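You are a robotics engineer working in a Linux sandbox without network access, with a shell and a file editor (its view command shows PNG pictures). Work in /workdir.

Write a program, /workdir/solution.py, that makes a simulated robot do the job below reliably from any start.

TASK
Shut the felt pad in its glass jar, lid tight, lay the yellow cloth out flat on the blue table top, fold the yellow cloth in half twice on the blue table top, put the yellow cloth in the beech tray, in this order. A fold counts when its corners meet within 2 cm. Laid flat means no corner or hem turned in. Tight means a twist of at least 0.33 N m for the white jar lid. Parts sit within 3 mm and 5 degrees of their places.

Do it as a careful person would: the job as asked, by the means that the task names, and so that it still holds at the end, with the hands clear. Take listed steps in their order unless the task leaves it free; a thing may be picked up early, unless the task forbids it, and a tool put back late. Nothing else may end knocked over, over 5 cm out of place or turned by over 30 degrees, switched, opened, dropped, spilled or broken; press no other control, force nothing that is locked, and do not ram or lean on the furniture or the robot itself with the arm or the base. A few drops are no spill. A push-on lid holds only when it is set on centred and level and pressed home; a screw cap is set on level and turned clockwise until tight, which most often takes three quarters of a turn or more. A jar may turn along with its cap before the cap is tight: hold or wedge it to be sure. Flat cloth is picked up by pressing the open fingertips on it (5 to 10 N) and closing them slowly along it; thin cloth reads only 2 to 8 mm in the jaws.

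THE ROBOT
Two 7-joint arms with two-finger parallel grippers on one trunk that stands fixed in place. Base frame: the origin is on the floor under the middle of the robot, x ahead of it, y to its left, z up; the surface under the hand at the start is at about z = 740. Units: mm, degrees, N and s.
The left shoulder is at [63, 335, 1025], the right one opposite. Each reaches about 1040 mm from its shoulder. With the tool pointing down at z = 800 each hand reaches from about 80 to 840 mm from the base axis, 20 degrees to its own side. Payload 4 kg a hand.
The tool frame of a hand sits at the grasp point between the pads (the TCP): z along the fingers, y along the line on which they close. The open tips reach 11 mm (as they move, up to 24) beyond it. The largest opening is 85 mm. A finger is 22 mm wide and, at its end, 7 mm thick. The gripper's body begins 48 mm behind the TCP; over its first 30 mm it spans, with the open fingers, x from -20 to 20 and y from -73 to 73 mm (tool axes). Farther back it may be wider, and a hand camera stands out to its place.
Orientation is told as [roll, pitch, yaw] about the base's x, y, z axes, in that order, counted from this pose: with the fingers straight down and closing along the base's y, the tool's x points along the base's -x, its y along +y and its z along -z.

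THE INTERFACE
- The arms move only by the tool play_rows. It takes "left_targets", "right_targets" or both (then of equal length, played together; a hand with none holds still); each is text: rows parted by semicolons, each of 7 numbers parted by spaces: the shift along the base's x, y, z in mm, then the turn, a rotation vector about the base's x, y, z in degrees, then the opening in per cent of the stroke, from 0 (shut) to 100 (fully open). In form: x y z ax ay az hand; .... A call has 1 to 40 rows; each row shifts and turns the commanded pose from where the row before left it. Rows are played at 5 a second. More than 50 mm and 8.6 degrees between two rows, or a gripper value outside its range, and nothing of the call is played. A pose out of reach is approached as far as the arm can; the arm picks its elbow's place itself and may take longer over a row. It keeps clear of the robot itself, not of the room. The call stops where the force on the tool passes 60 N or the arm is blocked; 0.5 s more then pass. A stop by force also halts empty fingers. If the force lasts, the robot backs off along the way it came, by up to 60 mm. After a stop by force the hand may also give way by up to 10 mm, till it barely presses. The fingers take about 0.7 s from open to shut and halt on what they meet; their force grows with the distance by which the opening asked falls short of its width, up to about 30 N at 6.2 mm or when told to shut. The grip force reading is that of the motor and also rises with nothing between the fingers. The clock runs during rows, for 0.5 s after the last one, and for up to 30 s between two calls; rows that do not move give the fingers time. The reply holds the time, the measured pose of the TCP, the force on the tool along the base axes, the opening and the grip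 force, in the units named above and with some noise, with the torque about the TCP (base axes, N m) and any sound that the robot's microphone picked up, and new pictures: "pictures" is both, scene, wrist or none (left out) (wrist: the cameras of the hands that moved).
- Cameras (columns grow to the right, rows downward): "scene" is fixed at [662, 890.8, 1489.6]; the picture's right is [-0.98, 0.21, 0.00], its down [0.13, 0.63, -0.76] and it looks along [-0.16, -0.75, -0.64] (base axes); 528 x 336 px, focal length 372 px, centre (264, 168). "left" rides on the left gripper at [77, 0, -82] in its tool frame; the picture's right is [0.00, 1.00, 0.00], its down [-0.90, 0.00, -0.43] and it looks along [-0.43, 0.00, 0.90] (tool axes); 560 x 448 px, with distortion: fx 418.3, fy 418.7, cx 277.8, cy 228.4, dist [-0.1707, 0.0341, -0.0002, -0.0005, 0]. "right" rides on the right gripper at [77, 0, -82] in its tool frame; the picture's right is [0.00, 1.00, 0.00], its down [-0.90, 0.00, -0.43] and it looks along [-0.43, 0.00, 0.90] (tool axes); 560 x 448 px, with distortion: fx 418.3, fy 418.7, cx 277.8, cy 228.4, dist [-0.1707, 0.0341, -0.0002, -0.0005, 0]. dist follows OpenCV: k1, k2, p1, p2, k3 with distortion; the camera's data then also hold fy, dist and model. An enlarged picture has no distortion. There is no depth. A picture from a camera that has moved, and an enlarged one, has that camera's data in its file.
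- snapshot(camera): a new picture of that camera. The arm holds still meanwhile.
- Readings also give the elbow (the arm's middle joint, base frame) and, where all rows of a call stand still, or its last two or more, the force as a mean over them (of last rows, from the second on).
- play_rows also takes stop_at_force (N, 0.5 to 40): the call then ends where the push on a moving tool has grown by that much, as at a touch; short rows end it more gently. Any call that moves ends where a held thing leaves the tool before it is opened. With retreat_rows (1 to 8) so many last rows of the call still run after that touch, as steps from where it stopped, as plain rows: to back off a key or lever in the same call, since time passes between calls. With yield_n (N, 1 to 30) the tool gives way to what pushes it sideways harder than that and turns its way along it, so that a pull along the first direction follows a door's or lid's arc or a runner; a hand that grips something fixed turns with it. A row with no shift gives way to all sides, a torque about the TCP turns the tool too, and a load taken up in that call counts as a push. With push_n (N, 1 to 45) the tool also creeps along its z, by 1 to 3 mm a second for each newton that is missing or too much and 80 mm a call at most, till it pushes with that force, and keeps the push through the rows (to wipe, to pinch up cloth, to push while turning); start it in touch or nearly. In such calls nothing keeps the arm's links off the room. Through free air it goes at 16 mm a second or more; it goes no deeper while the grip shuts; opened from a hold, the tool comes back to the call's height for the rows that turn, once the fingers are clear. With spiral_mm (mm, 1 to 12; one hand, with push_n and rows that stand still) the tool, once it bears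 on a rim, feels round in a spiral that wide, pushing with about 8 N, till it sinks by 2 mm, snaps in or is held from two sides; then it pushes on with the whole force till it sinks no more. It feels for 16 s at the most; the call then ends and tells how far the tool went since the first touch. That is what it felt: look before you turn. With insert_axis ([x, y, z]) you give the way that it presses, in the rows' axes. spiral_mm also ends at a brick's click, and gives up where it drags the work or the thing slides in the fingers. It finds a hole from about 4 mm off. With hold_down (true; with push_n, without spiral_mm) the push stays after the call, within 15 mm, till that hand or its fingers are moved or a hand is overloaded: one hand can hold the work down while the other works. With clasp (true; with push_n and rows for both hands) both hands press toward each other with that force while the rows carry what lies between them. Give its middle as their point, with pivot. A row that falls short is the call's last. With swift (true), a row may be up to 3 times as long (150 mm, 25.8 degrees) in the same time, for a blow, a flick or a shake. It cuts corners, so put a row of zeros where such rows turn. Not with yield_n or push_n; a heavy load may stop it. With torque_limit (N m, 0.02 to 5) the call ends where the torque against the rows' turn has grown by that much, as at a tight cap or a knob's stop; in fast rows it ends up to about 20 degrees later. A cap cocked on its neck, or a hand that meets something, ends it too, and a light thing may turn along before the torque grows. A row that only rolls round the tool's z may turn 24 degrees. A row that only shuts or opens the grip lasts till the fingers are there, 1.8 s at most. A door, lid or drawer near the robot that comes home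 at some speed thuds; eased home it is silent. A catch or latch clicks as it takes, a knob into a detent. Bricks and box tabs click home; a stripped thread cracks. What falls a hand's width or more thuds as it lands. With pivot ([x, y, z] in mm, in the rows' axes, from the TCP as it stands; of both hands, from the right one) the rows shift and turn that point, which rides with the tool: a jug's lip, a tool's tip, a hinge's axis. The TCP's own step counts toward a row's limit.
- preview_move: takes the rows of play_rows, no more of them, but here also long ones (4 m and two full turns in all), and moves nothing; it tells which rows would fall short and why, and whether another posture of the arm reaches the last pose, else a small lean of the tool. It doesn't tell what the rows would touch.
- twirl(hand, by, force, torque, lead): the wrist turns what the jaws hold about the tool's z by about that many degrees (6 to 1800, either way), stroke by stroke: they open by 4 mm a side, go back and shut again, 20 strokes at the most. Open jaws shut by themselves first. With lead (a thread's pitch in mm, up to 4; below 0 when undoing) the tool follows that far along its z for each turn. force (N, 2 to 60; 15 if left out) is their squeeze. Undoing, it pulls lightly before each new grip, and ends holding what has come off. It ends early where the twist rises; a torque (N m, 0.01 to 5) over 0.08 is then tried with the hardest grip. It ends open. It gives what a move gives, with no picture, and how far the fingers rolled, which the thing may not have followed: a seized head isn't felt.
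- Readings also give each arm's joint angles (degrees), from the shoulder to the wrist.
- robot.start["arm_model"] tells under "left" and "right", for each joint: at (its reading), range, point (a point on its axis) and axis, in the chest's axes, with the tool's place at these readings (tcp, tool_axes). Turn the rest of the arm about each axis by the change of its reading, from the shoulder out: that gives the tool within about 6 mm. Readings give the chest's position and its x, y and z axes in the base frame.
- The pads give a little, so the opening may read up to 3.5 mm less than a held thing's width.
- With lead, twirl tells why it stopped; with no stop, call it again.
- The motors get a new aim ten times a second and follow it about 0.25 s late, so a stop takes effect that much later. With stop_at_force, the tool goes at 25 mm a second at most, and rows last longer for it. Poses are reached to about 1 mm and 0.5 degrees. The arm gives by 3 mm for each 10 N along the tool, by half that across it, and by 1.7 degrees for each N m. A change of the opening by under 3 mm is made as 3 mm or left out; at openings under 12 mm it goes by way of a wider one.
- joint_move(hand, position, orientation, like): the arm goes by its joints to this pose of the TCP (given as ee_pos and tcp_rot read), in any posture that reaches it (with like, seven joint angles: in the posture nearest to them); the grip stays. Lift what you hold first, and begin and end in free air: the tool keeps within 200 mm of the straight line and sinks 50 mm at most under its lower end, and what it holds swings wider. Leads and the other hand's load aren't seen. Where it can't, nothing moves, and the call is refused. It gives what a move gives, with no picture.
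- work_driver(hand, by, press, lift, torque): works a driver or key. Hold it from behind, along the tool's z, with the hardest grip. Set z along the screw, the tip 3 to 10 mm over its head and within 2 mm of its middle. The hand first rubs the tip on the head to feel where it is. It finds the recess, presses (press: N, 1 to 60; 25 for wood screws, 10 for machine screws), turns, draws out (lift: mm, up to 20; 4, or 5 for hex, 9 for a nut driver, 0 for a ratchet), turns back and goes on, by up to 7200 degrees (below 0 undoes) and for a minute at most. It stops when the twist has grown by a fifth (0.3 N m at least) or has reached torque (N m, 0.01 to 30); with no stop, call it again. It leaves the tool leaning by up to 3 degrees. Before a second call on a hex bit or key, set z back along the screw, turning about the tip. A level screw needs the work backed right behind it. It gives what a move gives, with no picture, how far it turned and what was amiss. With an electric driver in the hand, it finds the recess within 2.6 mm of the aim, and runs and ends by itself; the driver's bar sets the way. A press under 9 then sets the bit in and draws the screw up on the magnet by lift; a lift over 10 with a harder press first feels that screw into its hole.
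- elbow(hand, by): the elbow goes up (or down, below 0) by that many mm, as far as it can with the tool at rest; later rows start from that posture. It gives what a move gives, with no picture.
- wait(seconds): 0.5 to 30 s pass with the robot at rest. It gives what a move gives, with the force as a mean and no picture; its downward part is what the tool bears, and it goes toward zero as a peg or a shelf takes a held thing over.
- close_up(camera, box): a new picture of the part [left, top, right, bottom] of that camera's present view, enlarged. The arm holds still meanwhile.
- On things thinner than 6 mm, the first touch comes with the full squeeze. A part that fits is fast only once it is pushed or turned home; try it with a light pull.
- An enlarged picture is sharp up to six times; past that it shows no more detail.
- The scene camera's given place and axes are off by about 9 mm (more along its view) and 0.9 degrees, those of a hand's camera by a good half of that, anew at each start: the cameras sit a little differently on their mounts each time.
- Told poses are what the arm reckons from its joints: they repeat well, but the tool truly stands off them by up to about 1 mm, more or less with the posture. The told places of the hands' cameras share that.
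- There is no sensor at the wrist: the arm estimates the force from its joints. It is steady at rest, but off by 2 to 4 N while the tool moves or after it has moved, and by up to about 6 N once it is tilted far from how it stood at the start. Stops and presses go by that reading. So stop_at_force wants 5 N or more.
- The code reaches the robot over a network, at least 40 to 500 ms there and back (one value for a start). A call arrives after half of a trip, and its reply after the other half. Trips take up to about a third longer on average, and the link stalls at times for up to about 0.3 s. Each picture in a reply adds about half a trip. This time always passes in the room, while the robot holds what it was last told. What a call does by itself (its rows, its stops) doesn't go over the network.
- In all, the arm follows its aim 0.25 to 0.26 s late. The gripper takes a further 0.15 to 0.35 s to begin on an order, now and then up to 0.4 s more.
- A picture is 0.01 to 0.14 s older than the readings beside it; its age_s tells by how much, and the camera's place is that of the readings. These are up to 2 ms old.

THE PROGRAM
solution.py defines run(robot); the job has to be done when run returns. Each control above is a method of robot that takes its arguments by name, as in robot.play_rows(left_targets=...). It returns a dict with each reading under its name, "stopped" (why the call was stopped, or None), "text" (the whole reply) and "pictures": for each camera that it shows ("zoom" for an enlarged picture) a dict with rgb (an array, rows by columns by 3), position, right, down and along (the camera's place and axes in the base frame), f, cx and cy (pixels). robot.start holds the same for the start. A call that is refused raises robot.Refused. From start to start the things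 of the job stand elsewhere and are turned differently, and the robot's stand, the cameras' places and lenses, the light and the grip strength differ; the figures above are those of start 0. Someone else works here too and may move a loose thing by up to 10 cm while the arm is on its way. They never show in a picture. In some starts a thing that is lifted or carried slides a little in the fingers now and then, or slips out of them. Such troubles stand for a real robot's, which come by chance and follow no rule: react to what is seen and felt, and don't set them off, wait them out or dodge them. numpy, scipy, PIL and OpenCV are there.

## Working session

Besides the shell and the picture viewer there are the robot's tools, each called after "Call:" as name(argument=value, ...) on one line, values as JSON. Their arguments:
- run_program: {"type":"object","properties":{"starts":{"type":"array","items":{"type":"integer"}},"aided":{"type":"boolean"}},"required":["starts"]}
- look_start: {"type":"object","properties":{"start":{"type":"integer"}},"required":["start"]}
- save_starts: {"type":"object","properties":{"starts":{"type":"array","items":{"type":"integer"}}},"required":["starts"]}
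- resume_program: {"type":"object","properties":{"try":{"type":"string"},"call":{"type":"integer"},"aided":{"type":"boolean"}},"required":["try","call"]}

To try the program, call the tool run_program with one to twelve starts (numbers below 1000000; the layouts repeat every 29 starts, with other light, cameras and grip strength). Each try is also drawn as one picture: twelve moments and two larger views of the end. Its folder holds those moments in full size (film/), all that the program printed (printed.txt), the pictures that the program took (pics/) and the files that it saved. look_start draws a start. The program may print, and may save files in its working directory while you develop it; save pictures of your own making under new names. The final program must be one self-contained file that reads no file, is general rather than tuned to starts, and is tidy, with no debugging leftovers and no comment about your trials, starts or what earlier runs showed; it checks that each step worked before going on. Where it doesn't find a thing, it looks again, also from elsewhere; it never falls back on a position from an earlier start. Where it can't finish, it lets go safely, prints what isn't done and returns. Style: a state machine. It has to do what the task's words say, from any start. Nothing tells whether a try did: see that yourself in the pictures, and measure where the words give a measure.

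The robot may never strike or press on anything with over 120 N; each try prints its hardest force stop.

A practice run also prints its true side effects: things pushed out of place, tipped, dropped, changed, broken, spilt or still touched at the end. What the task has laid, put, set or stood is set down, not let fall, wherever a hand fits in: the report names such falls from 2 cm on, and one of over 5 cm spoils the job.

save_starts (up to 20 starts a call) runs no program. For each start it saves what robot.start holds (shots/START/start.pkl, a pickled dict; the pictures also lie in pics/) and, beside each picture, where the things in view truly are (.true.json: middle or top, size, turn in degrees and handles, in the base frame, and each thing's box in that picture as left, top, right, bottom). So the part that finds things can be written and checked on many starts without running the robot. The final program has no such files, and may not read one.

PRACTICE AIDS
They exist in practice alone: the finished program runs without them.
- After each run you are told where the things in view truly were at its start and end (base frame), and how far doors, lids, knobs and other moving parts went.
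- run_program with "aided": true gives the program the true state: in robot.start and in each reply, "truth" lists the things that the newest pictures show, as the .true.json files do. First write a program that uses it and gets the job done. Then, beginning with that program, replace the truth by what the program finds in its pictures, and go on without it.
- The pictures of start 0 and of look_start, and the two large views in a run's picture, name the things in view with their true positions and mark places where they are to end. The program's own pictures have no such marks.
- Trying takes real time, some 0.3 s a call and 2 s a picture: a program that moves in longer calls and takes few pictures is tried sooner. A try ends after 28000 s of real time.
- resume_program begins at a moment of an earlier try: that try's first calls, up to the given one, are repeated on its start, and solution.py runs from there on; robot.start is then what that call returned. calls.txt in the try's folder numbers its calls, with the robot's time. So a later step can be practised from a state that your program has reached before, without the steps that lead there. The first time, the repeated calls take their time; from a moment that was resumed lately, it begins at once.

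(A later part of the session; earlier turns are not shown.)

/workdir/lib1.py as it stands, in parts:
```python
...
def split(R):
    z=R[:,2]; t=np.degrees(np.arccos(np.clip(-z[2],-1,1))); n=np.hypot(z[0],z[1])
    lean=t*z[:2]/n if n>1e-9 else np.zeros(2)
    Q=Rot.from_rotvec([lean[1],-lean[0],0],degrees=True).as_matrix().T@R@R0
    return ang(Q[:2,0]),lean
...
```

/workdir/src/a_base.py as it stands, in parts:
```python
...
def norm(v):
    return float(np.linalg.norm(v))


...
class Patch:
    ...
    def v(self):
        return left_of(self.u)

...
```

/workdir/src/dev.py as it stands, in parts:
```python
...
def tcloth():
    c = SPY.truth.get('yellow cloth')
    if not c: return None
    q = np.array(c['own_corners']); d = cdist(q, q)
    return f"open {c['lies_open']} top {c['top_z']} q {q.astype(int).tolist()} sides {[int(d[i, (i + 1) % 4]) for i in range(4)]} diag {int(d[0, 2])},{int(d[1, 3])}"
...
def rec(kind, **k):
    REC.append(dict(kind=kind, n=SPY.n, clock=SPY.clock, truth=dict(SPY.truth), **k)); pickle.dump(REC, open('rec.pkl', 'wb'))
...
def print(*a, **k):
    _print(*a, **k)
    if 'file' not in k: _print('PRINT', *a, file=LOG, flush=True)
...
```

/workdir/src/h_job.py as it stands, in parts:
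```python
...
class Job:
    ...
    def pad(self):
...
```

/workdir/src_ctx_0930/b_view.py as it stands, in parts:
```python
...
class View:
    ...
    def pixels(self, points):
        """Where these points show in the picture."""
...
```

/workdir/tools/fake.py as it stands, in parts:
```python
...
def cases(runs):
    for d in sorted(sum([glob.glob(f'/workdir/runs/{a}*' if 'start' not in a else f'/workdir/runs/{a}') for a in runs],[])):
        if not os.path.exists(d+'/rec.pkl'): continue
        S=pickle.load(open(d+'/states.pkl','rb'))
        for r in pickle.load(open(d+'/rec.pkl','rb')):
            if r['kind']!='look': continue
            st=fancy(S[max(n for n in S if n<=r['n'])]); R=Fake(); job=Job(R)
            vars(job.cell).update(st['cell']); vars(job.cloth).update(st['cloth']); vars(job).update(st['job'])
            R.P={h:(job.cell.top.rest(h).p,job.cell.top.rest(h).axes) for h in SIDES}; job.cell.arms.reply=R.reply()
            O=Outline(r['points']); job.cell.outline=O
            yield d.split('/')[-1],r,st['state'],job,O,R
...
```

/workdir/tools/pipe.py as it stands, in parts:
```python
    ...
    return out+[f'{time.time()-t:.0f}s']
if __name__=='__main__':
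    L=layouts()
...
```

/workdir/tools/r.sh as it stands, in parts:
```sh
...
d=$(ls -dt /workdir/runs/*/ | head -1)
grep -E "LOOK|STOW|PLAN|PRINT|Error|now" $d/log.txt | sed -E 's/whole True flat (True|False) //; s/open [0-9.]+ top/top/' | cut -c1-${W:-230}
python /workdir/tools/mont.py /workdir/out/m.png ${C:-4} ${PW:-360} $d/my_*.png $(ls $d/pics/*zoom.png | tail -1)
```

```bash
cd /workdir; python - <<'E'
import cv2,numpy as np
fs=['runs/077_start221/my_212_tent.png','runs/077_start224/my_237_tent.png','runs/077_start216/my_289_tent.png','runs/077_start224/my_400_tent.png']
ims=[cv2.imread(f) for f in fs]
ims=[cv2.resize(i,None,fx=0.8,fy=0.8,interpolation=cv2.INTER_AREA) for i in ims]
cv2.imwrite('out/m.png',np.hstack(ims))
E
grep -n "tent" -B12 -A10 runs/077_start221/log.txt | sed -n 1,40p | cut -c1-330
```

```text
234-[203] 555.2s joint_move swing<retire  |l [ 417.   499.1 1060.2] h25 l[0 0] F[-0.9 -1.8 -1.3] Mz-0.1 gap 85.1/0
235-  JOINTS right True [26.5, 21.5, 74.1, 92.0, -20.8, 82.2, 24.6]
236-[204] 559.4s joint_move swing<retire  |r [ 416.7 -500.4 1059.9] h-25 l[0 0] F[ 0.9 -0.6  0.7] Mz-0.03 gap 85.1/0
237-  PLAN fold True span 162->0.0 cost 162 turn -0 way 0 edge [-250 -115] l[-163   -1] cl0 tilt0 r[-162 -163] cl0 tilt24
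238-[207] 567.6s 33r travel<set_on  |l [690.8 127.2 830.8] h0 l[0 0] F[-2.4 -1.6 -1.2] Mz-0.15 gap 50.6/0 |r [528.8 126.8 832.3] h-180 l[24  0] F[1.7 0.  1.7] Mz0.03 gap 49.9/0
239-[208] 569.1s 2r set_on<pinch  |l [690.3 127.6 772.8] h0 l[0 0] F[-1.8 -1.2 -1.6] Mz-0.04 gap 50.6/0 |r [529.  126.7 777.1] h-180 l[24  0] F[2.9 0.  3.5] Mz0.02 gap 49.9/0
240-[209] 571.8s 9r press<gather {'push_n': 13.5} |r [530.1 127.6 764.7] h-180 l[24  0] F[-0.5 -3.3 13.6] Mz0.11 gap 50.9/3
241-[210] 574.6s 8r gather<pinch {'push_n': 14.5} |r [531.5 126.2 767.8] h180 l[25  0] F[ 4.  -3.8 14.3] Mz-0.09 gap 12.2/3
242-[211] 577.5s 4r clamp<pinch {'push_n': 14.5} |r [531.9 128.4 767.7] h-180 l[25  1] F[ 3.5 -2.5 14.8] Mz0.07 gap 3.2/44
243-[212] 579.7s 7r catch<pinch  |l [690.1 127.3 773.5] h0 l[0 0] F[-2.1 -1.1 -1.5] Mz-0.06 gap 60.5/0 |r [528.  126.4 807.9] h-180 l[24  0] F[ 3.3 -1.4  2. ] Mz-0.01 gap 3.2/44
244-[213] Nones snapshot PEEKAT<catch {'camera': 'left'}
245-[214] Nones snapshot PEEKAT<catch {'camera': 'right'}
246:   now tent l 60.5/0 r 3.2/44 open 0.46 top 799.0 q [[684, 294, 741], [681, -40, 741], [679, -37, 743], [684, 294, 745]] sides [334, 4, 331, 4] diag 331,334
247-[215] 589.6s 6r catch<pinch  |l [690.1 127.3 773.6] h1 l[0 0] F[-2.1 -1.  -1.4] Mz-0.04 gap 4.5/44
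248-[216] 592.7s 11r follow<lay_down  |l [673.2  42.  985.3] h-0 l[  0 -24] F[-2.4 -1.7  0.2] Mz0.11 gap 3.8/44 |r [522.1  32.5 988.5] h179 l[0 0] F[ 1.8 -0.2  0.4] Mz0.03 gap 3.2/44
249-[217] 595.4s 9r follow<lay_down  |l [657.1 351.1 987.8] h-0 l[0 0] F[-1.8 -2.5 -0.8] Mz-0.08 gap 3.8/43 |r [507.  337.8 981.3] h-180 l[ 0 36] F[ 1.5 -2.4 -1. ] Mz0.06 gap 3.2/44
250-[218] 597.0s wait lay_down<fold {'seconds': 0.8}
251-[219] Nones snapshot PEEKAT<lay_down {'camera': 'scene'}
252-   now hung l 3.8/44 r 3.2/44 open 0.06 top 982.0 q [[658, 374, 799], [661, 351, 799], [667, 348, 804], [662, 379, 811]] sides [23, 8, 32, 13] diag 27,30
253-[220] 602.6s 19r follow<lay_down  |l [652.4  64.9 793.6] h0 l[12 36] F[-0.1 -1.  -2.2] Mz-0.01 gap 3.8/43 |r [497.1  60.  792.8] h180 l[24 48] F[ 2.5 -2.   1.9] Mz0.4 gap 2.9/44
254-[221] 604.2s 3r follow<lay_down  |l [651.   43.8 772.1] h-0 l[12 36] F[-0.5  0.6  1.8] Mz-0.08 gap 3.8/44 |r [501.3  40.6 768.1] h180 l[12 48] F[ 3.3 -3.3  0.6] Mz0.41 gap 3.2/44
255-[222] Nones snapshot PEEKAT<lay_down {'camera': 'scene'}
256-   now landed l 3.8/44 r 3.2/44 open 0.26 top 764.0 q [[667, 222, 742], [666, 221, 741], [670, 210, 741], [669, 216, 749]] sides [1, 11, 10, 9] diag 12,9
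--
466-  JOINTS right True [108.9, -17.5, 122.5, 91.7, 15.4, 79.2, -13.2]
467-[390] 996.5s joint_move swing<retire  |r [ 416.1 -500.5 1060.1] h-25 l[0 0] F[ 1.1 -0.6  1.5] Mz0.18 gap 85.1/0
468-  PLAN fold True span 163->0.0 cost 157 turn 0 way 0 edge [-250 -114] l[-110  -26] cl-0 tilt0 r[-111 -190] cl-0 tilt24
469-[393] 1004.7s 33r travel<set_on  |l [665.9  74.2 830.4] h-1 l[0 0] F[-1.2 -1.2 -0.9] Mz-0.15 gap 50.6/0 |r [502.2  75.9 832.3] h179 l[24  0] F[ 2.5 -1.2  2.6] Mz0.07 gap 50.6/0
470-[394] 1006.0s 2r set_on<pinch  |l [664.5  74.3 773.8] h-1 l[0 0] F[-1.9  0.  -0.7] Mz-0.13 gap 50.6/0 |r [504.   76.3 776.7] h179 l[24 -1] F[ 3.7 -1.3  1.9] Mz0.05 gap 50.6/0
471-[395] 1008.6s 9r press<gather {'push_n': 11.9} |r [503.6  76.8 764.8] h179 l[24 -1] F[ 2.1 -2.5 12.5] Mz-0.04 gap 50.9/2
472-[396] 1011.9s 8r gather<pinch {'push_n': 12.9} |r [505.2  75.4 767.8] h180 l[25 -1] F[ 3.2 -2.5 13.4] Mz-0.05 gap 12.2/3
473-[397] 1018.4s 4r clamp<pinch {'push_n': 12.9} |r [504.8  75.5 767.8] h179 l[25  0] F[ 2.8 -3.4 13.5] Mz0.08 gap 4.8/11
474-[398] 1020.8s 5r squeeze<clamp {'push_n': 12.9} |r [504.4  76.7 767.9] h179 l[24  0] F[ 4.1 -4.2 13.5] Mz0.12 gap 3.2/44
475-[399] 1023.1s 7r catch<pinch  |l [664.2  74.4 774.2] h-1 l[0 0] F[-1.8 -0.5 -0.1] Mz-0.13 gap 60.5/0 |r [502.5  75.8 811.4] h179 l[24  0] F[ 2.5 -0.6  2.5] Mz-0.03 gap 3.2/44
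476-[400] Nones snapshot PEEKAT<catch {'camera': 'left'}
477-[401] Nones snapshot PEEKAT<catch {'camera': 'right'}
478:   now tent l 60.5/0 r 3.2/44 open 0.46 top 802.0 q [[643, 247, 741], [652, -92, 743], [652, -94, 745], [644, 249, 745]] sides [339, 2, 343, 4] diag 341,341
479-[402] 1032.6s 6r catch<pinch  |l [664.4  74.8 774. ] h-1 l[0 0] F[-1.8 -1.5 -0.8] Mz-0.18 gap 5.1/44
480-[403] 1035.8s 11r follow<lay_down  |l [673.8  40.8 984.3] h0 l[  0 -24] F[-2.8 -0.6 -0.8] Mz0.14 gap 4.8/43 |r [521.3  32.1 986.8] h-180 l[0 0] F[ 2.9 -1.3  2.7] Mz0.1 gap 3.2/43
481-[404] 1038.5s 9r follow<lay_down  |l [658.2 350.7 987.1] h-0 l[ 0 -1] F[-1.8 -1.3 -1.5] Mz0.0 gap 4.8/43 |r [506.5 338.2 982.9] h180 l[ 0 36] F[ 1.8 -1.1  0.2] Mz0.03 gap 3.2/44
```

View /workdir/out/m.png

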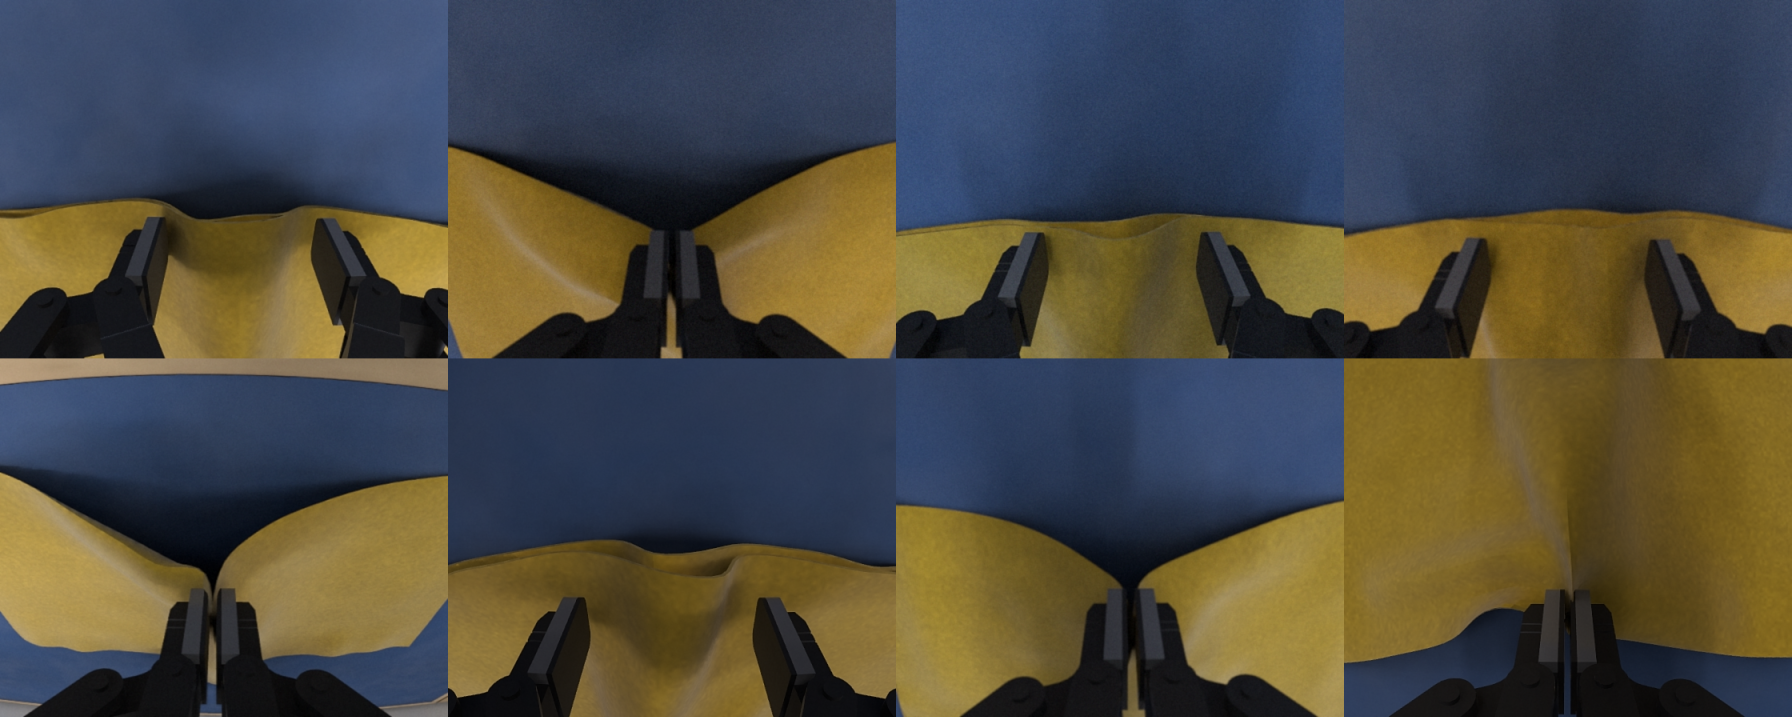

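```bash
cd /workdir; for s in 204 212 216 224; do echo "=== $s"; grep -E "PLAN fold True|now (tent|hung|landed)|catch<pinch|clamp<pinch|gather<pinch|squeeze<" runs/077_start$s/log.txt | awk '/PLAN fold True span 1[0-9][0-9]/{p=1} /PLAN fold True span [23]/{p=0} p{print} /now landed/{p=0}' | grep -v PEEKAT | sed -E 's/Mz[-0-9.]+ //g; s/\{[^}]*\}//; s/open [0-9.]+ top/top/; s/sides.*//' | cut -c1-200; done
```

```text
=== 204
  PLAN fold True span 162->0.0 cost 88 turn 1 way 0 edge [-218 -116] l[ -77 -205] cl-1 tilt16 r[-76 -43] cl-1 tilt0
[470] 1031.2s 8r gather<pinch  |r [609.9 -10.  765.2] h-1 l[0 1] F[ 0.1 -0.6 10.6] gap 14.1/2
[471] 1033.6s 4r clamp<pinch  |r [609.8  -9.9 765. ] h-1 l[0 0] F[ 1.1 -0.3 10.7] gap 2.7/34
[472] 1035.6s 7r catch<pinch  |l [449.8  -8.5 775.2] h179 l[16  0] F[ 1.7 -0.9  2.1] gap 60.1/0 |r [606.8 -11.2 805.8] h-1 l[0 0] F[ 1.3 -1.1  0. ] gap 2.7/35
   now tent l 60.1/0 r 2.7/35 top 799.0 q [[454, 155, 745], [462, -183, 744], [462, -183, 741], [457, 159, 742]] 
[475] 1039.2s 6r catch<pinch  |l [449.9  -8.5 775.3] h179 l[16  0] F[ 1.8 -0.9  2.1] gap 3.6/35
   now hung l 3.6/35 r 2.7/34 top 983.0 q [[449, 311, 808], [445, 295, 809], [444, 302, 797], [450, 308, 795]] 
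   now landed l 3.6/35 r 2.7/35 top 767.0 q [[451, 138, 752], [443, 129, 741], [444, 142, 741], [450, 148, 745]] 
=== 212
  PLAN fold True span 161->0.0 cost 135 turn 0 way 0 edge [-202    0] l[-85 -41] cl-0 tilt0 r[ -86 -202] cl-0 tilt8
[344] 799.4s 8r gather<pinch  |l [512.5  97.  765.8] h-0 l[0 0] F[-0.7  0.6 11.4] gap 13.7/2
[345] 805.6s 4r clamp<pinch  |l [512.4  96.9 765.8] h-1 l[0 0] F[-0.7 -1.1 11.2] gap 4.3/10
[346] 807.6s 5r squeeze<clamp  |l [512.4  97.5 765.8] h-1 l[0 0] F[-1.   0.2  9.7] gap 2.9/32
[347] 809.6s 7r catch<pinch  |l [511.1  98.4 810.9] h-1 l[0 0] F[0.4 1.1 0. ] gap 2.9/33 |r [358.1 100.  775.6] h180 l[8 0] F[ 0.3 -0.5 -0.2] gap 60.0/0
   now tent l 2.9/33 r 60.0/0 top 803.0 q [[363, 270, 741], [363, -71, 741], [364, -75, 742], [365, 256, 763]] 
[350] 826.0s 6r catch<pinch  |r [358.1 100.  775.5] h180 l[8 0] F[ 0.8 -0.7  0.7] gap 3.6/12
[351] 827.8s 4r squeeze<catch  |r [357.7  99.  776.5] h180 l[8 0] F[ 0.8 -0.3 -0.3] gap 3.1/32
   now hung l 2.9/33 r 3.1/33 top 980.0 q [[462, 369, 797], [468, 364, 794], [479, 356, 802], [476, 393, 821]] 
   now landed l 2.9/33 r 3.1/33 top 769.0 q [[466, 229, 744], [473, 230, 742], [472, 206, 741], [470, 208, 766]] 
  PLAN fold True span 163->0.0 cost 135 turn -0 way 0 edge [-202    0] l[-91  16] cl0 tilt0 r[ -91 -145] cl0 tilt8
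[763] 1670.2s 8r gather<pinch  |l [571.7 105.1 766.1] h-0 l[0 0] F[-0.4  1.5 10.7] gap 13.2/2
[764] 1676.4s 4r clamp<pinch  |l [571.9 103.4 765.7] h-0 l[0 0] F[-0.4 -0.6 12.6] gap 1.9/11
[765] 1678.5s 5r squeeze<clamp  |l [571.8 103.4 765.8] h-0 l[0 0] F[-1.1  0.6 11.2] gap 1.6/33
[766] 1680.5s 7r catch<pinch  |l [569.3 104.4 808.8] h0 l[0 0] F[ 0.2  0.9 -1.2] gap 1.6/33 |r [414.7 104.3 775.2] h-180 l[8 0] F[ 0.2  0.6 -0.1] gap 60.0/0
   now tent l 1.6/33 r 60.0/0 top 799.0 q [[422, 277, 741], [419, -68, 741], [420, -71, 742], [415, 273, 748]] 
[769] 1688.7s 6r catch<pinch  |r [414.5 104.4 775.9] h-180 l[8 0] F[0.2 0.2 2.3] gap 3.1/33
   now hung l 1.6/32 r 2.9/33 top 981.0 q [[471, 362, 795], [471, 359, 792], [468, 356, 801], [471, 383, 807]] 
   now landed l 1.6/33 r 2.9/33 top 765.0 q [[470, 229, 744], [472, 231, 743], [469, 212, 741], [465, 221, 749]] 
=== 216
  PLAN fold True span 161->0.0 cost 174 turn 45 way -45 edge [-233   13] l[-212  -39] cl-90 tilt0 r[-51 -39] cl-90 tilt0
[286] 675.4s 8r gather<pinch  |r [618.7 -41.9 766. ] h-90 l[0 0] F[-1.2  1.8 11.7] gap 13.3/2
[287] 681.6s 4r clamp<pinch  |r [617.9 -41.9 765.8] h-90 l[0 0] F[-2.3  1.7 12.1] gap 4.3/9
[288] 683.7s 5r squeeze<clamp  |r [618.5 -41.9 765.8] h-89 l[0 0] F[-1.6  2.1 11.3] gap 3.2/39
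[289] 685.7s 7r catch<pinch  |l [614.9 117.6 773.6] h90 l[0 0] F[-1.5 -1.  -0.2] gap 60.5/0 |r [616.6 -43.7 807.3] h-90 l[0 0] F[-0.6  1.8  0.7] gap 3.2/39
   now tent l 60.5/0 r 3.2/39 top 800.0 q [[787, 104, 741], [445, 105, 741], [441, 103, 743], [777, 107, 752]] 
[292] 694.3s 6r catch<pinch  |l [615.2 117.5 774.2] h90 l[0 0] F[ 0.  -0.4  2.6] gap 4.3/12
[293] 696.1s 4r squeeze<catch  |l [615.4 118.  775.2] h90 l[0 0] F[-1.  -0.1  1.3] gap 3.6/39
   now hung l 3.6/39 r 2.9/39 top 983.0 q [[716, 301, 793], [695, 285, 794], [688, 291, 805], [717, 308, 816]] 
   now landed l 3.6/39 r 2.9/38 top 770.0 q [[619, 211, 742], [619, 208, 741], [597, 197, 741], [594, 196, 756]] 
  PLAN fold True span 160->0.0 cost 193 turn 1 way 0 edge [-258  -60] l[-171  -39] cl-1 tilt0 r[-173 -199] cl-1 tilt16
[725] 1623.1s 8r gather<pinch  |l [615.   78.2 766.2] h-0 l[0 0] F[-2.2  0.9 13.5] gap 11.9/3
[726] 1629.3s 4r clamp<pinch  |l [614.4  76.7 766.2] h-0 l[0 0] F[-1.  -1.4 12.6] gap 3.6/6
[727] 1631.4s 5r squeeze<clamp  |l [614.4  76.4 766.2] h-0 l[1 0] F[-0.7 -2.8 13.3] gap 2.2/39
[728] 1633.4s 7r catch<pinch  |l [611.2  79.4 806.7] h-0 l[0 0] F[-0.9 -0.8  0.2] gap 2.2/39 |r [456.5  80.  775.6] h180 l[16  0] F[1.6 1.  1.5] gap 60.5/0
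   now tent l 2.2/39 r 60.5/0 top 800.0 q [[471, 252, 742], [468, -92, 741], [469, -93, 743], [467, 243, 750]] 
[731] 1646.0s 6r catch<pinch  |r [456.5  80.  775.6] h180 l[16  0] F[1.8 0.9 1.4] gap 2.9/7
[732] 1647.8s 4r squeeze<catch  |r [456.5  79.8 776.9] h180 l[16  0] F[1.8 0.8 0.9] gap 2.5/39
   now hung l 2.2/39 r 2.5/39 top 980.0 q [[626, 303, 741], [676, 276, 741], [525, 324, 803], [507, 322, 813]] 
   now landed l 2.2/38 r 2.5/39 top 781.0 q [[616, 201, 746], [700, 216, 741], [507, 170, 741], [509, 165, 751]] 
=== 224
  PLAN fold True span 161->0.0 cost 110 turn 1 way 0 edge [-204    0] l[-135   13] cl-1 tilt0 r[-137 -147] cl-1 tilt8
[235] 565.8s 8r gather<pinch  |l [515.7  93.3 766. ] h-1 l[0 0] F[ 0.4  0.  11.8] gap 12.5/3
[236] 568.3s 4r clamp<pinch  |l [515.3  92.  765.8] h-1 l[0 0] F[ 0.  -0.8 12.3] gap 2.9/36
[237] 570.3s 7r catch<pinch  |l [513.6  93.4 809. ] h-1 l[0 0] F[ 0.6 -1.2 -0.3] gap 2.9/35 |r [360.9  95.5 775.3] h179 l[8 0] F[ 2.1 -0.2  1. ] gap 60.3/0
   now tent l 2.9/35 r 60.3/0 top 802.0 q [[363, -78, 741], [363, 261, 741], [364, 256, 743], [362, -75, 743]] 
[240] 579.3s 6r catch<pinch  |r [360.8  95.9 775.4] h179 l[8 0] F[1.6 0.3 3. ] gap 4.1/35
   now hung l 2.9/36 r 4.1/36 top 979.0 q [[410, 299, 794], [412, 301, 795], [400, 311, 816], [409, 297, 805]] 
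   now landed l 2.9/36 r 3.5/36 top 765.0 q [[409, 172, 742], [411, 175, 743], [401, 156, 744], [406, 159, 741]] 
  PLAN fold True span 159->0.0 cost 159 turn -68 way 22 edge [-193  -59] l[-173   -2] cl-89 tilt0 r[-15   0] cl-89 tilt24
[397] 930.3s 8r gather<pinch  |r [496.2 -27.4 767.7] h91 l[ 0 24] F[-1.5  0.5 12.7] gap 12.5/2
[398] 936.5s 4r clamp<pinch  |r [496.1 -27.1 767.6] h91 l[ 0 24] F[-1.7  0.5 12.2] gap 4.1/4
[399] 938.4s 5r squeeze<clamp  |r [497.  -27.3 767.6] h91 l[ 0 24] F[0.1 1.6 9.6] gap 2.0/36
[400] 940.4s 7r catch<pinch  |l [494.  129.1 773.2] h91 l[0 0] F[ 0.6 -0.8  1.8] gap 60.3/0 |r [496.1 -28.7 811.9] h91 l[ 0 24] F[ 1.5  0.2 -0.2] gap 2.0/35
   now tent l 60.3/0 r 2.0/35 top 808.0 q [[672, 118, 741], [327, 117, 741], [326, 113, 743], [664, 123, 742]] 
[403] 952.8s 6r catch<pinch  |l [494.  129.1 773.3] h91 l[0 0] F[ 0.5 -0.9  1.9] gap 2.9/11
[404] 954.6s 4r squeeze<catch  |l [494.2 129.1 774.4] h91 l[0 0] F[ 1.1 -1.2  2.5] gap 2.3/36
   now hung l 2.3/35 r 2.0/36 top 984.0 q [[227, 310, 725], [282, 303, 741], [421, 350, 785], [453, 314, 823]] 
   now landed l 2.3/36 r 2.0/36 top 779.0 q [[246, 150, 739], [310, 186, 741], [498, 200, 743], [535, 119, 741]] 
  PLAN fold True span 162->0.0 cost 110 turn -0 way 0 edge [-215   60] l[-138   14] cl0 tilt0 r[-137 -148] cl0 tilt8
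[532] 1227.5s 8r gather<pinch  |l [517.   95.1 765.9] h-0 l[0 0] F[ 1.2  0.1 12.7] gap 12.8/3
[533] 1229.9s 4r clamp<pinch  |l [516.9  95.3 765.9] h-0 l[0 0] F[ 2.1  0.8 11.2] gap 2.9/35
[534] 1231.8s 7r catch<pinch  |l [514.3  96.3 809.5] h-0 l[0 0] F[ 1.3 -0.4 -0.3] gap 2.9/36 |r [360.2  96.9 775.3] h180 l[8 0] F[ 0.6 -0.8  0.3] gap 60.3/0
   now tent l 2.9/36 r 60.3/0 top 802.0 q [[364, -75, 743], [359, 259, 746], [362, 267, 741], [364, -72, 741]] 
[537] 1240.1s 6r catch<pinch  |r [360.2  97.2 775.4] h180 l[8 0] F[0.1 0.1 2. ] gap 4.1/36
   now hung l 2.9/36 r 4.1/36 top 986.0 q [[474, 339, 808], [480, 348, 819], [480, 341, 799], [487, 337, 802]] 
   now landed l 2.9/36 r 4.1/36 top 769.0 q [[476, 163, 741], [463, 160, 749], [467, 179, 742], [482, 179, 741]] 
  PLAN fold True span 162->0.0 cost 110 turn 1 way 0 edge [-215    0] l[-137   15] cl-1 tilt0 r[-139 -147] cl-1 tilt8
[688] 1545.2s 8r gather<pinch  |l [517.1  96.5 766.1] h-1 l[0 0] F[ 0.6 -0.5 12.1] gap 11.9/3
[689] 1551.4s 4r clamp<pinch  |l [517.   95.3 766.1] h-1 l[0 0] F[ 1.6 -1.9 11.9] gap 4.3/9
[690] 1553.5s 5r squeeze<clamp  |l [517.   95.7 766. ] h-1 l[0 0] F[ 1.7 -2.  11. ] gap 3.2/36
[691] 1555.5s 7r catch<pinch  |l [515.3  96.8 809.3] h-1 l[0 0] F[ 1.5 -1.3 -0.2] gap 3.2/36 |r [360.7  98.3 774.5] h179 l[8 0] F[ 0.3 -0.3  0. ] gap 60.0/0
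   now tent l 3.2/36 r 60.0/0 top 801.0 q [[369, 271, 744], [366, -70, 741], [367, -72, 745], [365, 266, 745]] 
[694] 1564.3s 6r catch<pinch  |r [360.8  98.5 775.1] h179 l[8 0] F[ 0.4 -0.2  0.2] gap 3.5/36
   now hung l 3.2/36 r 3.5/35 top 981.0 q [[400, 366, 814], [438, 341, 780], [439, 340, 789], [396, 373, 833]] 
   now landed l 3.2/36 r 3.5/36 top 764.0 q [[397, 170, 744], [440, 202, 741], [441, 188, 741], [395, 157, 742]] 
```

```bash
cd /workdir; for d in runs/077_* runs/07[0-6]_* runs/068_* runs/062_*; do s=${d##*start}; t=$(grep -m1 "STATE second_fold" $d/log.txt 2>/dev/null| sed -E 's/.* t=([0-9]+).*real=([0-9]+)/\1 real \2/'); f=$(grep -m1 "STATE flatten" $d/log.txt 2>/dev/null| sed -E 's/.* t=([0-9]+).*real=([0-9]+)/\1 real \2/'); w=$(grep -m1 "PLAN fold True" $d/log.txt 2>/dev/null| sed -E 's/.*(turn.*way [-0-9]+).*/\1/'); echo "$d L$((s%29)) flatten@$f  fold1done@$t $w"; done; sed -n '/def tip_length/,/^$/p' src/a_base.py; grep -n "^PINCH\|^FLAT\|^CLOTH" src/*.py
```

```text
runs/077_start204 L1 flatten@361 real 422  fold1done@1003 real 1510 turn 4 way 90
runs/077_start205 L2 flatten@329 real 397  fold1done@624 real 1018 turn -9 way 0
runs/077_start207 L4 flatten@373 real 410  fold1done@1000 real 1443 turn -58 way -68
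runs/077_start209 L6 flatten@  fold1done@ 
runs/077_start212 L9 flatten@351 real 431  fold1done@773 real 1278 turn 85 way 90
runs/077_start213 L10 flatten@354 real 392  fold1done@922 real 1408 turn 91 way -90
runs/077_start216 L13 flatten@296 real 322  fold1done@648 real 993 turn 10 way 0
runs/077_start219 L16 flatten@271 real 329  fold1done@783 real 1256 turn 82 way -90
runs/077_start221 L18 flatten@313 real 337  fold1done@528 real 740 turn -1 way -90
runs/077_start223 L20 flatten@320 real 351  fold1done@718 real 1103 turn -3 way 0
runs/077_start224 L21 flatten@303 real 344  fold1done@537 real 825 turn -1 way 90
runs/077_start225 L22 flatten@301 real 330  fold1done@1157 real 1736 turn -57 way -67
runs/070_start122 L6 flatten@  fold1done@ 
runs/071_start122 L6 flatten@  fold1done@0 real 0 turn -0 way 0
runs/072_start122 L6 flatten@  fold1done@0 real 0 turn -0 way 0
runs/073_start122 L6 flatten@  fold1done@ 
runs/074_start145 L0 flatten@230 real 213  fold1done@1033 real 1812 turn 95 way 90
runs/074_start146 L1 flatten@216 real 191  fold1done@648 real 1016 turn -8 way 90
runs/074_start147 L2 flatten@225 real 214  fold1done@1124 real 2161 turn 1 way -90
runs/074_start148 L3 flatten@257 real 264  fold1done@697 real 1255 turn 7 way -90
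runs/074_start150 L5 flatten@242 real 243  fold1done@538 real 902 turn -3 way 90
runs/074_start151 L6 flatten@225 real 217  fold1done@813 real 1552 turn -4 way 90
runs/074_start153 L8 flatten@240 real 228  fold1done@ 
runs/074_start154 L9 flatten@278 real 310  fold1done@ 
runs/074_start155 L10 flatten@231 real 197  fold1done@ 
runs/074_start156 L11 flatten@307 real 299  fold1done@ 
runs/074_start161 L16 flatten@218 real 218  fold1done@1078 real 2078 turn -5 way 0
runs/074_start165 L20 flatten@270 real 249  fold1done@ 
runs/075_start145 L0 flatten@  fold1done@ 
runs/076_start176 L2 flatten@346 real 437  fold1done@ 
runs/076_start178 L4 flatten@333 real 411  fold1done@ 
runs/076_start179 L5 flatten@386 real 508  fold1done@ 
runs/076_start184 L10 flatten@381 real 534  fold1done@ 
runs/076_start185 L11 flatten@284 real 393  fold1done@ 
runs/076_start186 L12 flatten@326 real 419  fold1done@ 
runs/076_start189 L15 flatten@310 real 452  fold1done@ 
runs/076_start191 L17 flatten@309 real 442  fold1done@596 real 1208 turn 8 way -90
runs/076_start193 L19 flatten@294 real 398  fold1done@725 real 1480 turn 2 way 90
runs/076_start195 L21 flatten@390 real 526  fold1done@622 real 1151 turn -2 way 90
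runs/076_start198 L24 flatten@337 real 466  fold1done@ 
runs/076_start200 L26 flatten@339 real 474  fold1done@1085 real 2117 turn -0 way 90
runs/068_start118 L2 flatten@288 real 325  fold1done@ 
runs/068_start119 L3 flatten@456 real 521  fold1done@1125 real 1912 turn -1 way 90
runs/068_start120 L4 flatten@245 real 259  fold1done@782 real 1504 turn -89 way 90
runs/068_start122 L6 flatten@279 real 319  fold1done@588 real 1047 turn 1 way 90
runs/068_start126 L10 flatten@225 real 250  fold1done@ 
runs/068_start127 L11 flatten@230 real 256  fold1done@825 real 1667 turn -88 way 90
runs/068_start131 L15 flatten@262 real 294  fold1done@ 
runs/068_start132 L16 flatten@242 real 256  fold1done@1104 real 2113 turn 92 way 90
runs/068_start135 L19 flatten@297 real 327  fold1done@836 real 1623 turn 0 way 90
runs/068_start136 L20 flatten@247 real 262  fold1done@560 real 977 turn 2 way 90
runs/068_start138 L22 flatten@298 real 341  fold1done@ 
runs/068_start140 L24 flatten@326 real 373  fold1done@613 real 1066 turn 92 way 90
runs/062_start101 L14 flatten@261 real 224  fold1done@655 real 967 turn -6 way 90
runs/062_start102 L15 flatten@242 real 218  fold1done@571 real 851 turn 92 way 90
runs/062_start105 L18 flatten@294 real 262  fold1done@1013 real 1468 turn -1 way 90
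runs/062_start109 L22 flatten@268 real 232  fold1done@ 
runs/062_start112 L25 flatten@244 real 228  fold1done@559 real 786 turn 1 way 90
runs/062_start355 L7 flatten@306 real 270  fold1done@612 real 869 turn -2 way 90
runs/062_start87 L0 flatten@220 real 191  fold1done@423 real 589 turn -1 way 90
runs/062_start88 L1 flatten@229 real 218  fold1done@461 real 645 turn 4 way 90
runs/062_start92 L5 flatten@276 real 254  fold1done@539 real 772 turn -1 way 90
runs/062_start95 L8 flatten@225 real 211  fold1done@430 real 641 turn -2 way 90
runs/062_start97 L10 flatten@271 real 238  fold1done@ 
runs/062_start98 L11 flatten@239 real 211  fold1done@410 real 536 turn -86 way 90
def tip_length(gap):
    """How far the fingertips stand beyond the TCP at this opening."""
    return float(np.interp(gap, [0, 25, 40, 58, 72, 85], [24, 23.4, 22, 19, 15.5, 11]))

src/a_base.py:28:CLOTH = np.array([376.0, 347.0])  # its sides as it mostly lies
src/a_base.py:29:FLAT = np.array([375.0, 354.0])  # and without any ripple
src/a_base.py:30:PINCH = 50.0  # the opening with which the fingers are set on it
```

```bash
cd /workdir; cat src/b_view.py | sed -n 1,140p; sed -n '/def look(/,/def survey/p;/def enlarged/,/^$/p' src/e_cell.py | head -70
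```

```text
# ---------------------------------------------------------------- pictures

class View:
    """A picture with its camera. `mount` corrects the told camera: a shift (mm) and a turn (degrees) in its axes."""

    def __init__(self, picture, mount=np.zeros(6), cast=(0.0, 0.0)):
        self.picture, self.cast = picture, np.array(cast, np.float32)
        told = np.array([picture["right"], picture["down"], picture["along"]], float).T
        self.position = np.asarray(picture["position"], float) + told @ mount[:3]
        self.axes = told @ cv2.Rodrigues(np.radians(mount[3:]))[0]
        self.lens = np.array([[picture["f"], 0.0, picture["cx"]], [0.0, picture.get("fy", picture["f"]), picture["cy"]],
                              [0.0, 0.0, 1.0]])
        self.distortion = np.array(picture.get("dist", np.zeros(5)), float)

    def pixels(self, points):
        """Where these points show in the picture."""
        local = (np.asarray(points, float) - self.position) @ self.axes
        plane = np.clip(local[..., :2] / np.maximum(local[..., 2:], 1e-3), -1.5, 1.5)
        x, y, r2 = plane[..., 0], plane[..., 1], (plane ** 2).sum(-1)
        k1, k2, p1, p2, k3 = self.distortion
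        scale = 1.0 + r2 * (k1 + r2 * (k2 + r2 * k3))
        bent = np.stack([x * scale + 2 * p1 * x * y + p2 * (r2 + 2 * x * x),
                         y * scale + p1 * (r2 + 2 * y * y) + 2 * p2 * x * y], -1)
        return np.where(r2[..., None] < 1.5, bent * np.diag(self.lens)[:2] + self.lens[:2, 2] - 0.5, -1e3)

    def ground(self, pixels, z):
        """Where the rays through these pixels meet the level z."""
        plane = cv2.undistortPoints(np.asarray(pixels, float).reshape(-1, 1, 2) + 0.5, self.lens, self.distortion)[:, 0]
        rays = np.column_stack([plane, np.ones(len(plane))]) @ self.axes.T
        return (self.position + rays * (z - self.position[2]) / np.minimum(rays[:, 2:], -1e-3))[:, :2]

    def sample(self, image, xy, z):
        """The image's values at a grid of places on the level z; zero where the picture ends."""
        places = np.concatenate([xy, np.full(xy.shape[:-1] + (1,), z)], -1)
        return cv2.remap(image.astype(np.float32), self.pixels(places).astype(np.float32), None, cv2.INTER_LINEAR)

    @cached_property
    def logs(self):
        return np.log(cv2.GaussianBlur(self.picture["rgb"].astype(np.float32), (0, 0), 0.7) + 4.0)

    @cached_property
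    def tints(self):
        """How red (against green) and how yellow (green against blue) each pixel is; grey has neither."""
        return -np.diff(self.logs, axis=2) - self.cast

    @cached_property
    def light(self):
        """Brightness on a log scale, counted from that of the blue top."""
        light = self.logs.mean(2)
        return light - np.median(light[self.blue] if self.blue.any() else light)

    @cached_property
    def blue(self):
        return (self.tints.sum(2) < -0.42) & (self.picture["rgb"][..., 2] > 35)

    @cached_property
    def yellow(self):
        red, yellow = self.tints.transpose(2, 0, 1)
        return (yellow > 0.22) & (red < 0.42 * yellow) & (red > -0.05) & (self.light > -1.3)

    @cached_property
    def wooden(self):
        red, yellow = self.tints.transpose(2, 0, 1)
        return (yellow > 0.18) & (red >= 0.42 * yellow) & (self.light > -1.0)

    @cached_property
    def orange(self):
        return self.wooden & (self.tints.sum(2) > 0.68)

    @cached_property
    def white(self):
        return (np.abs(self.tints).max(2) < 0.14) & (self.light > 0.1)

    @cached_property
    def hidden(self):
        """Where the black fingers or the picture's border hide the top."""
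        grey = (np.abs(self.tints).max(2) < 0.2) & (self.light < 0.3)
        grey = ndimage.binary_opening(grey, iterations=2)
        labels = ndimage.label(grey)[0]
        hidden = np.isin(labels, labels[-3][labels[-3] > 0])
        hidden[[0, -1]] = hidden[:, [0, -1]] = True
        return hidden

    def colour_cast(self):
        """The camera's cast, told by the blue top; None if too little of it shows."""
        if self.blue.sum() < 6000:
            return None
        return self.cast + np.median(self.tints[self.blue], axis=0) - BLUE_TINTS


def blobs(mask, least=20):
    """The outlines of a mask's patches in pixels, the largest first."""
    outlines = cv2.findContours(mask.astype(np.uint8), cv2.RETR_EXTERNAL, cv2.CHAIN_APPROX_NONE)[0]
    return [outline[:, 0] for outline in sorted(outlines, key=cv2.contourArea, reverse=True)
            if cv2.contourArea(outline) >= least]


@dataclass(frozen=True)
class Disc:
    """A round thing: the level at which it is looked for and its radius there, its outer radius and its height,
    the TCP's level for gripping it, and the opening asked for then."""
    name: str
    level: float
    mark: float
    radius: float
    height: float
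    grip: float
    squeeze: float


JAR = Disc("jar", TOP + 60.0, 25.3, 29.0, 60.0, TOP + 48.0, 0.0)
PAD = Disc("pad", TOP + 14.0, 17.0, 17.0, 24.0, TOP + 37.0, 27.0)
LID = Disc("lid", TOP + 13.5, 29.0, 29.3, 14.0, TOP + 23.0, 0.0)
SHUT_JAR = Disc("shut jar", TOP + 63.0, 29.0, 29.3, 66.0, TOP + 48.0, 0.0)
SHOWN = {JAR: 0.36, PAD: 0.3, LID: 0.5, SHUT_JAR: 0.5}  # the least score of a thing that is there


def find_disc(view, disc, table, near=None, within=130.0, least=1.0, tray=None):
    """The middle of the jar's dark rim, the white lid or the orange pad, and how well it shows (0 to 1).
    The part `least` of it has to be in the picture. It is not looked for in the tray."""
    step, area = (1.0, table) if near is None else (0.5, Patch(near, table.u, np.full(2, within)))
    xy = area.grid(step, 45.0)
    r = np.hypot(*np.meshgrid(*[np.arange(-44.0, 44.1, step)] * 2)).astype(np.float32)
    if disc is JAR:
        size = int(9 / step) | 1
        lines = cv2.morphologyEx(view.sample(view.light, xy, disc.level), cv2.MORPH_BLACKHAT, np.ones((size, size)))
        image, inner = np.clip(lines / 0.35, 0.0, 1.0), np.exp(-((r - disc.mark) / 1.2) ** 2)
        outer = ((np.abs(r - disc.mark) > 4.0) & (np.abs(r - disc.mark) < 9.0)).astype(np.float32)
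    else:
        image = view.sample(view.orange if disc is PAD else view.white, xy, disc.level)
        inner, outer = (r < disc.mark).astype(np.float32), ((r > disc.mark) & (r < disc.mark + 12.0)).astype(np.float32)
    shown = view.sample(np.ones(view.light.shape), xy, disc.level)
    means = [cv2.filter2D(image, -1, part) / np.maximum(cv2.filter2D(shown, -1, part), least * part.sum())
             for part in (inner, outer)]
    score = means[0] - means[1]
    score[(np.abs(table.local(xy)) > table.half - 8.0).any(-1) | (np.abs(area.local(xy)) > area.half).any(-1)] = 0.0
    if tray:
        score[(np.abs(tray.local(xy)) < tray.half + 15.0).all(-1)] = 0.0
    def enlarged(self, camera, view, outline):
        """The part of the camera's view that holds this outline."""
        pixels = view.pixels([at(xy, TOP) for xy in outline.points[::4]])
        box = np.clip([*pixels.min(0) - 25.0, *pixels.max(0) + 25.0], 0.0, np.tile(view.light.shape[::-1], 2))
        picture = self.arms.call("close_up", camera=camera, box=box.astype(int).tolist())["pictures"]["zoom"]
        return View(picture, self.mounts[camera], self.casts[camera])

    def look(self, side, target, distance, **how):
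        """The view of a hand's camera on the target from this far or a little more; None if the hand can't get there."""
        for further in (0.0, 70.0, 140.0, 210.0):
            pose = self.table().first(side, view_offers(side, target, distance + further, **how))
            if pose and pose.p[2] > TOP + 120.0 and self.travel({side: pose}, pictures="wrist"):
                return self.view(side)
        return None

    def find_top(self):
        """A first idea of the blue top, from the fixed camera; the arms may hide parts of it, each time others."""
        view = self.view("scene")
        self.blue += [view.ground(blob, TOP) for blob in blobs(ndimage.binary_opening(view.blue), least=600)[:2]]
        if not self.blue:
            raise Trouble("the blue top does not show")
        fits = (Table.around(np.vstack(parts)) for count in (1, 2, 3) for parts in itertools.combinations(self.blue, count))
        self.top = min(fits, key=lambda top: norm(top.half - TOP_HALF))

    def survey(self, shift=0.0):
```

```bash
cd /workdir; cat > tools/cz.py <<'E'
# zoomed corner stacks of twice-folded cloth, with true corners
import sys,glob,pickle,numpy as np,cv2
sys.path.insert(0,'/workdir')
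import importlib.util
src=''.join(open(f).read() for f in sorted(glob.glob('/workdir/src/[a-h]_*.py')))
S={}; exec(compile(src,'s','exec'),S)
def items(runs,lim=70):
    for d in sorted(sum([glob.glob(f'/workdir/runs/{a}*') for a in runs],[])):
        try: R=pickle.load(open(d+'/rec.pkl','rb'))
        except Exception: continue
        for r in R:
            if r['kind']!='look' or 'yellow cloth' not in r['truth'] or 'zoom' not in r: continue
            q=np.array(r['truth']['yellow cloth']['own_corners'],float); D=np.linalg.norm(q[:,None]-q,axis=2)
            if D.max()<lim and r.get('crease') is not None: yield d.split('/')[-1],r,q,D.max()
if __name__=='__main__':
    T=[]
    for d,r,q,m in items(sys.argv[1:]):
        z=r['zoom']; v=S['View'](z,r['view']['mount'])
        px=v.pixels(q); c=px.mean(0).astype(int); rgb=z['rgb']
        P=np.pad(rgb,((200,200),(200,200),(0,0))); h=70
        crop=P[c[1]+200-h:c[1]+200+h,c[0]+200-h:c[0]+200+h][:,:,::-1]
        big=cv2.resize(crop,None,fx=2.2,fy=2.2,interpolation=cv2.INTER_CUBIC).copy()
        for p,k in zip((px-c+h)*2.2,np.argsort(np.argsort(-q[:,2]))): cv2.circle(big,tuple(p.astype(int)),2,[(0,0,255),(255,255,255),(255,255,255),(0,0,0)][k],-1)
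        cv2.putText(big,f"{d[:3]}{d[9:]}:{r['n']} {m:.0f}",(3,14),0,0.5,(255,255,255),1); T.append(big)
    print(len(T),rgb.shape)
    T=T[:24]; T+=[T[0]*0]*(-len(T)%6)
    cv2.imwrite('/workdir/out/m.png',np.vstack([np.hstack(T[i:i+6]) for i in range(0,len(T),6)]))
E
python tools/cz.py 077
```

```text
21 (445, 560, 3)
```

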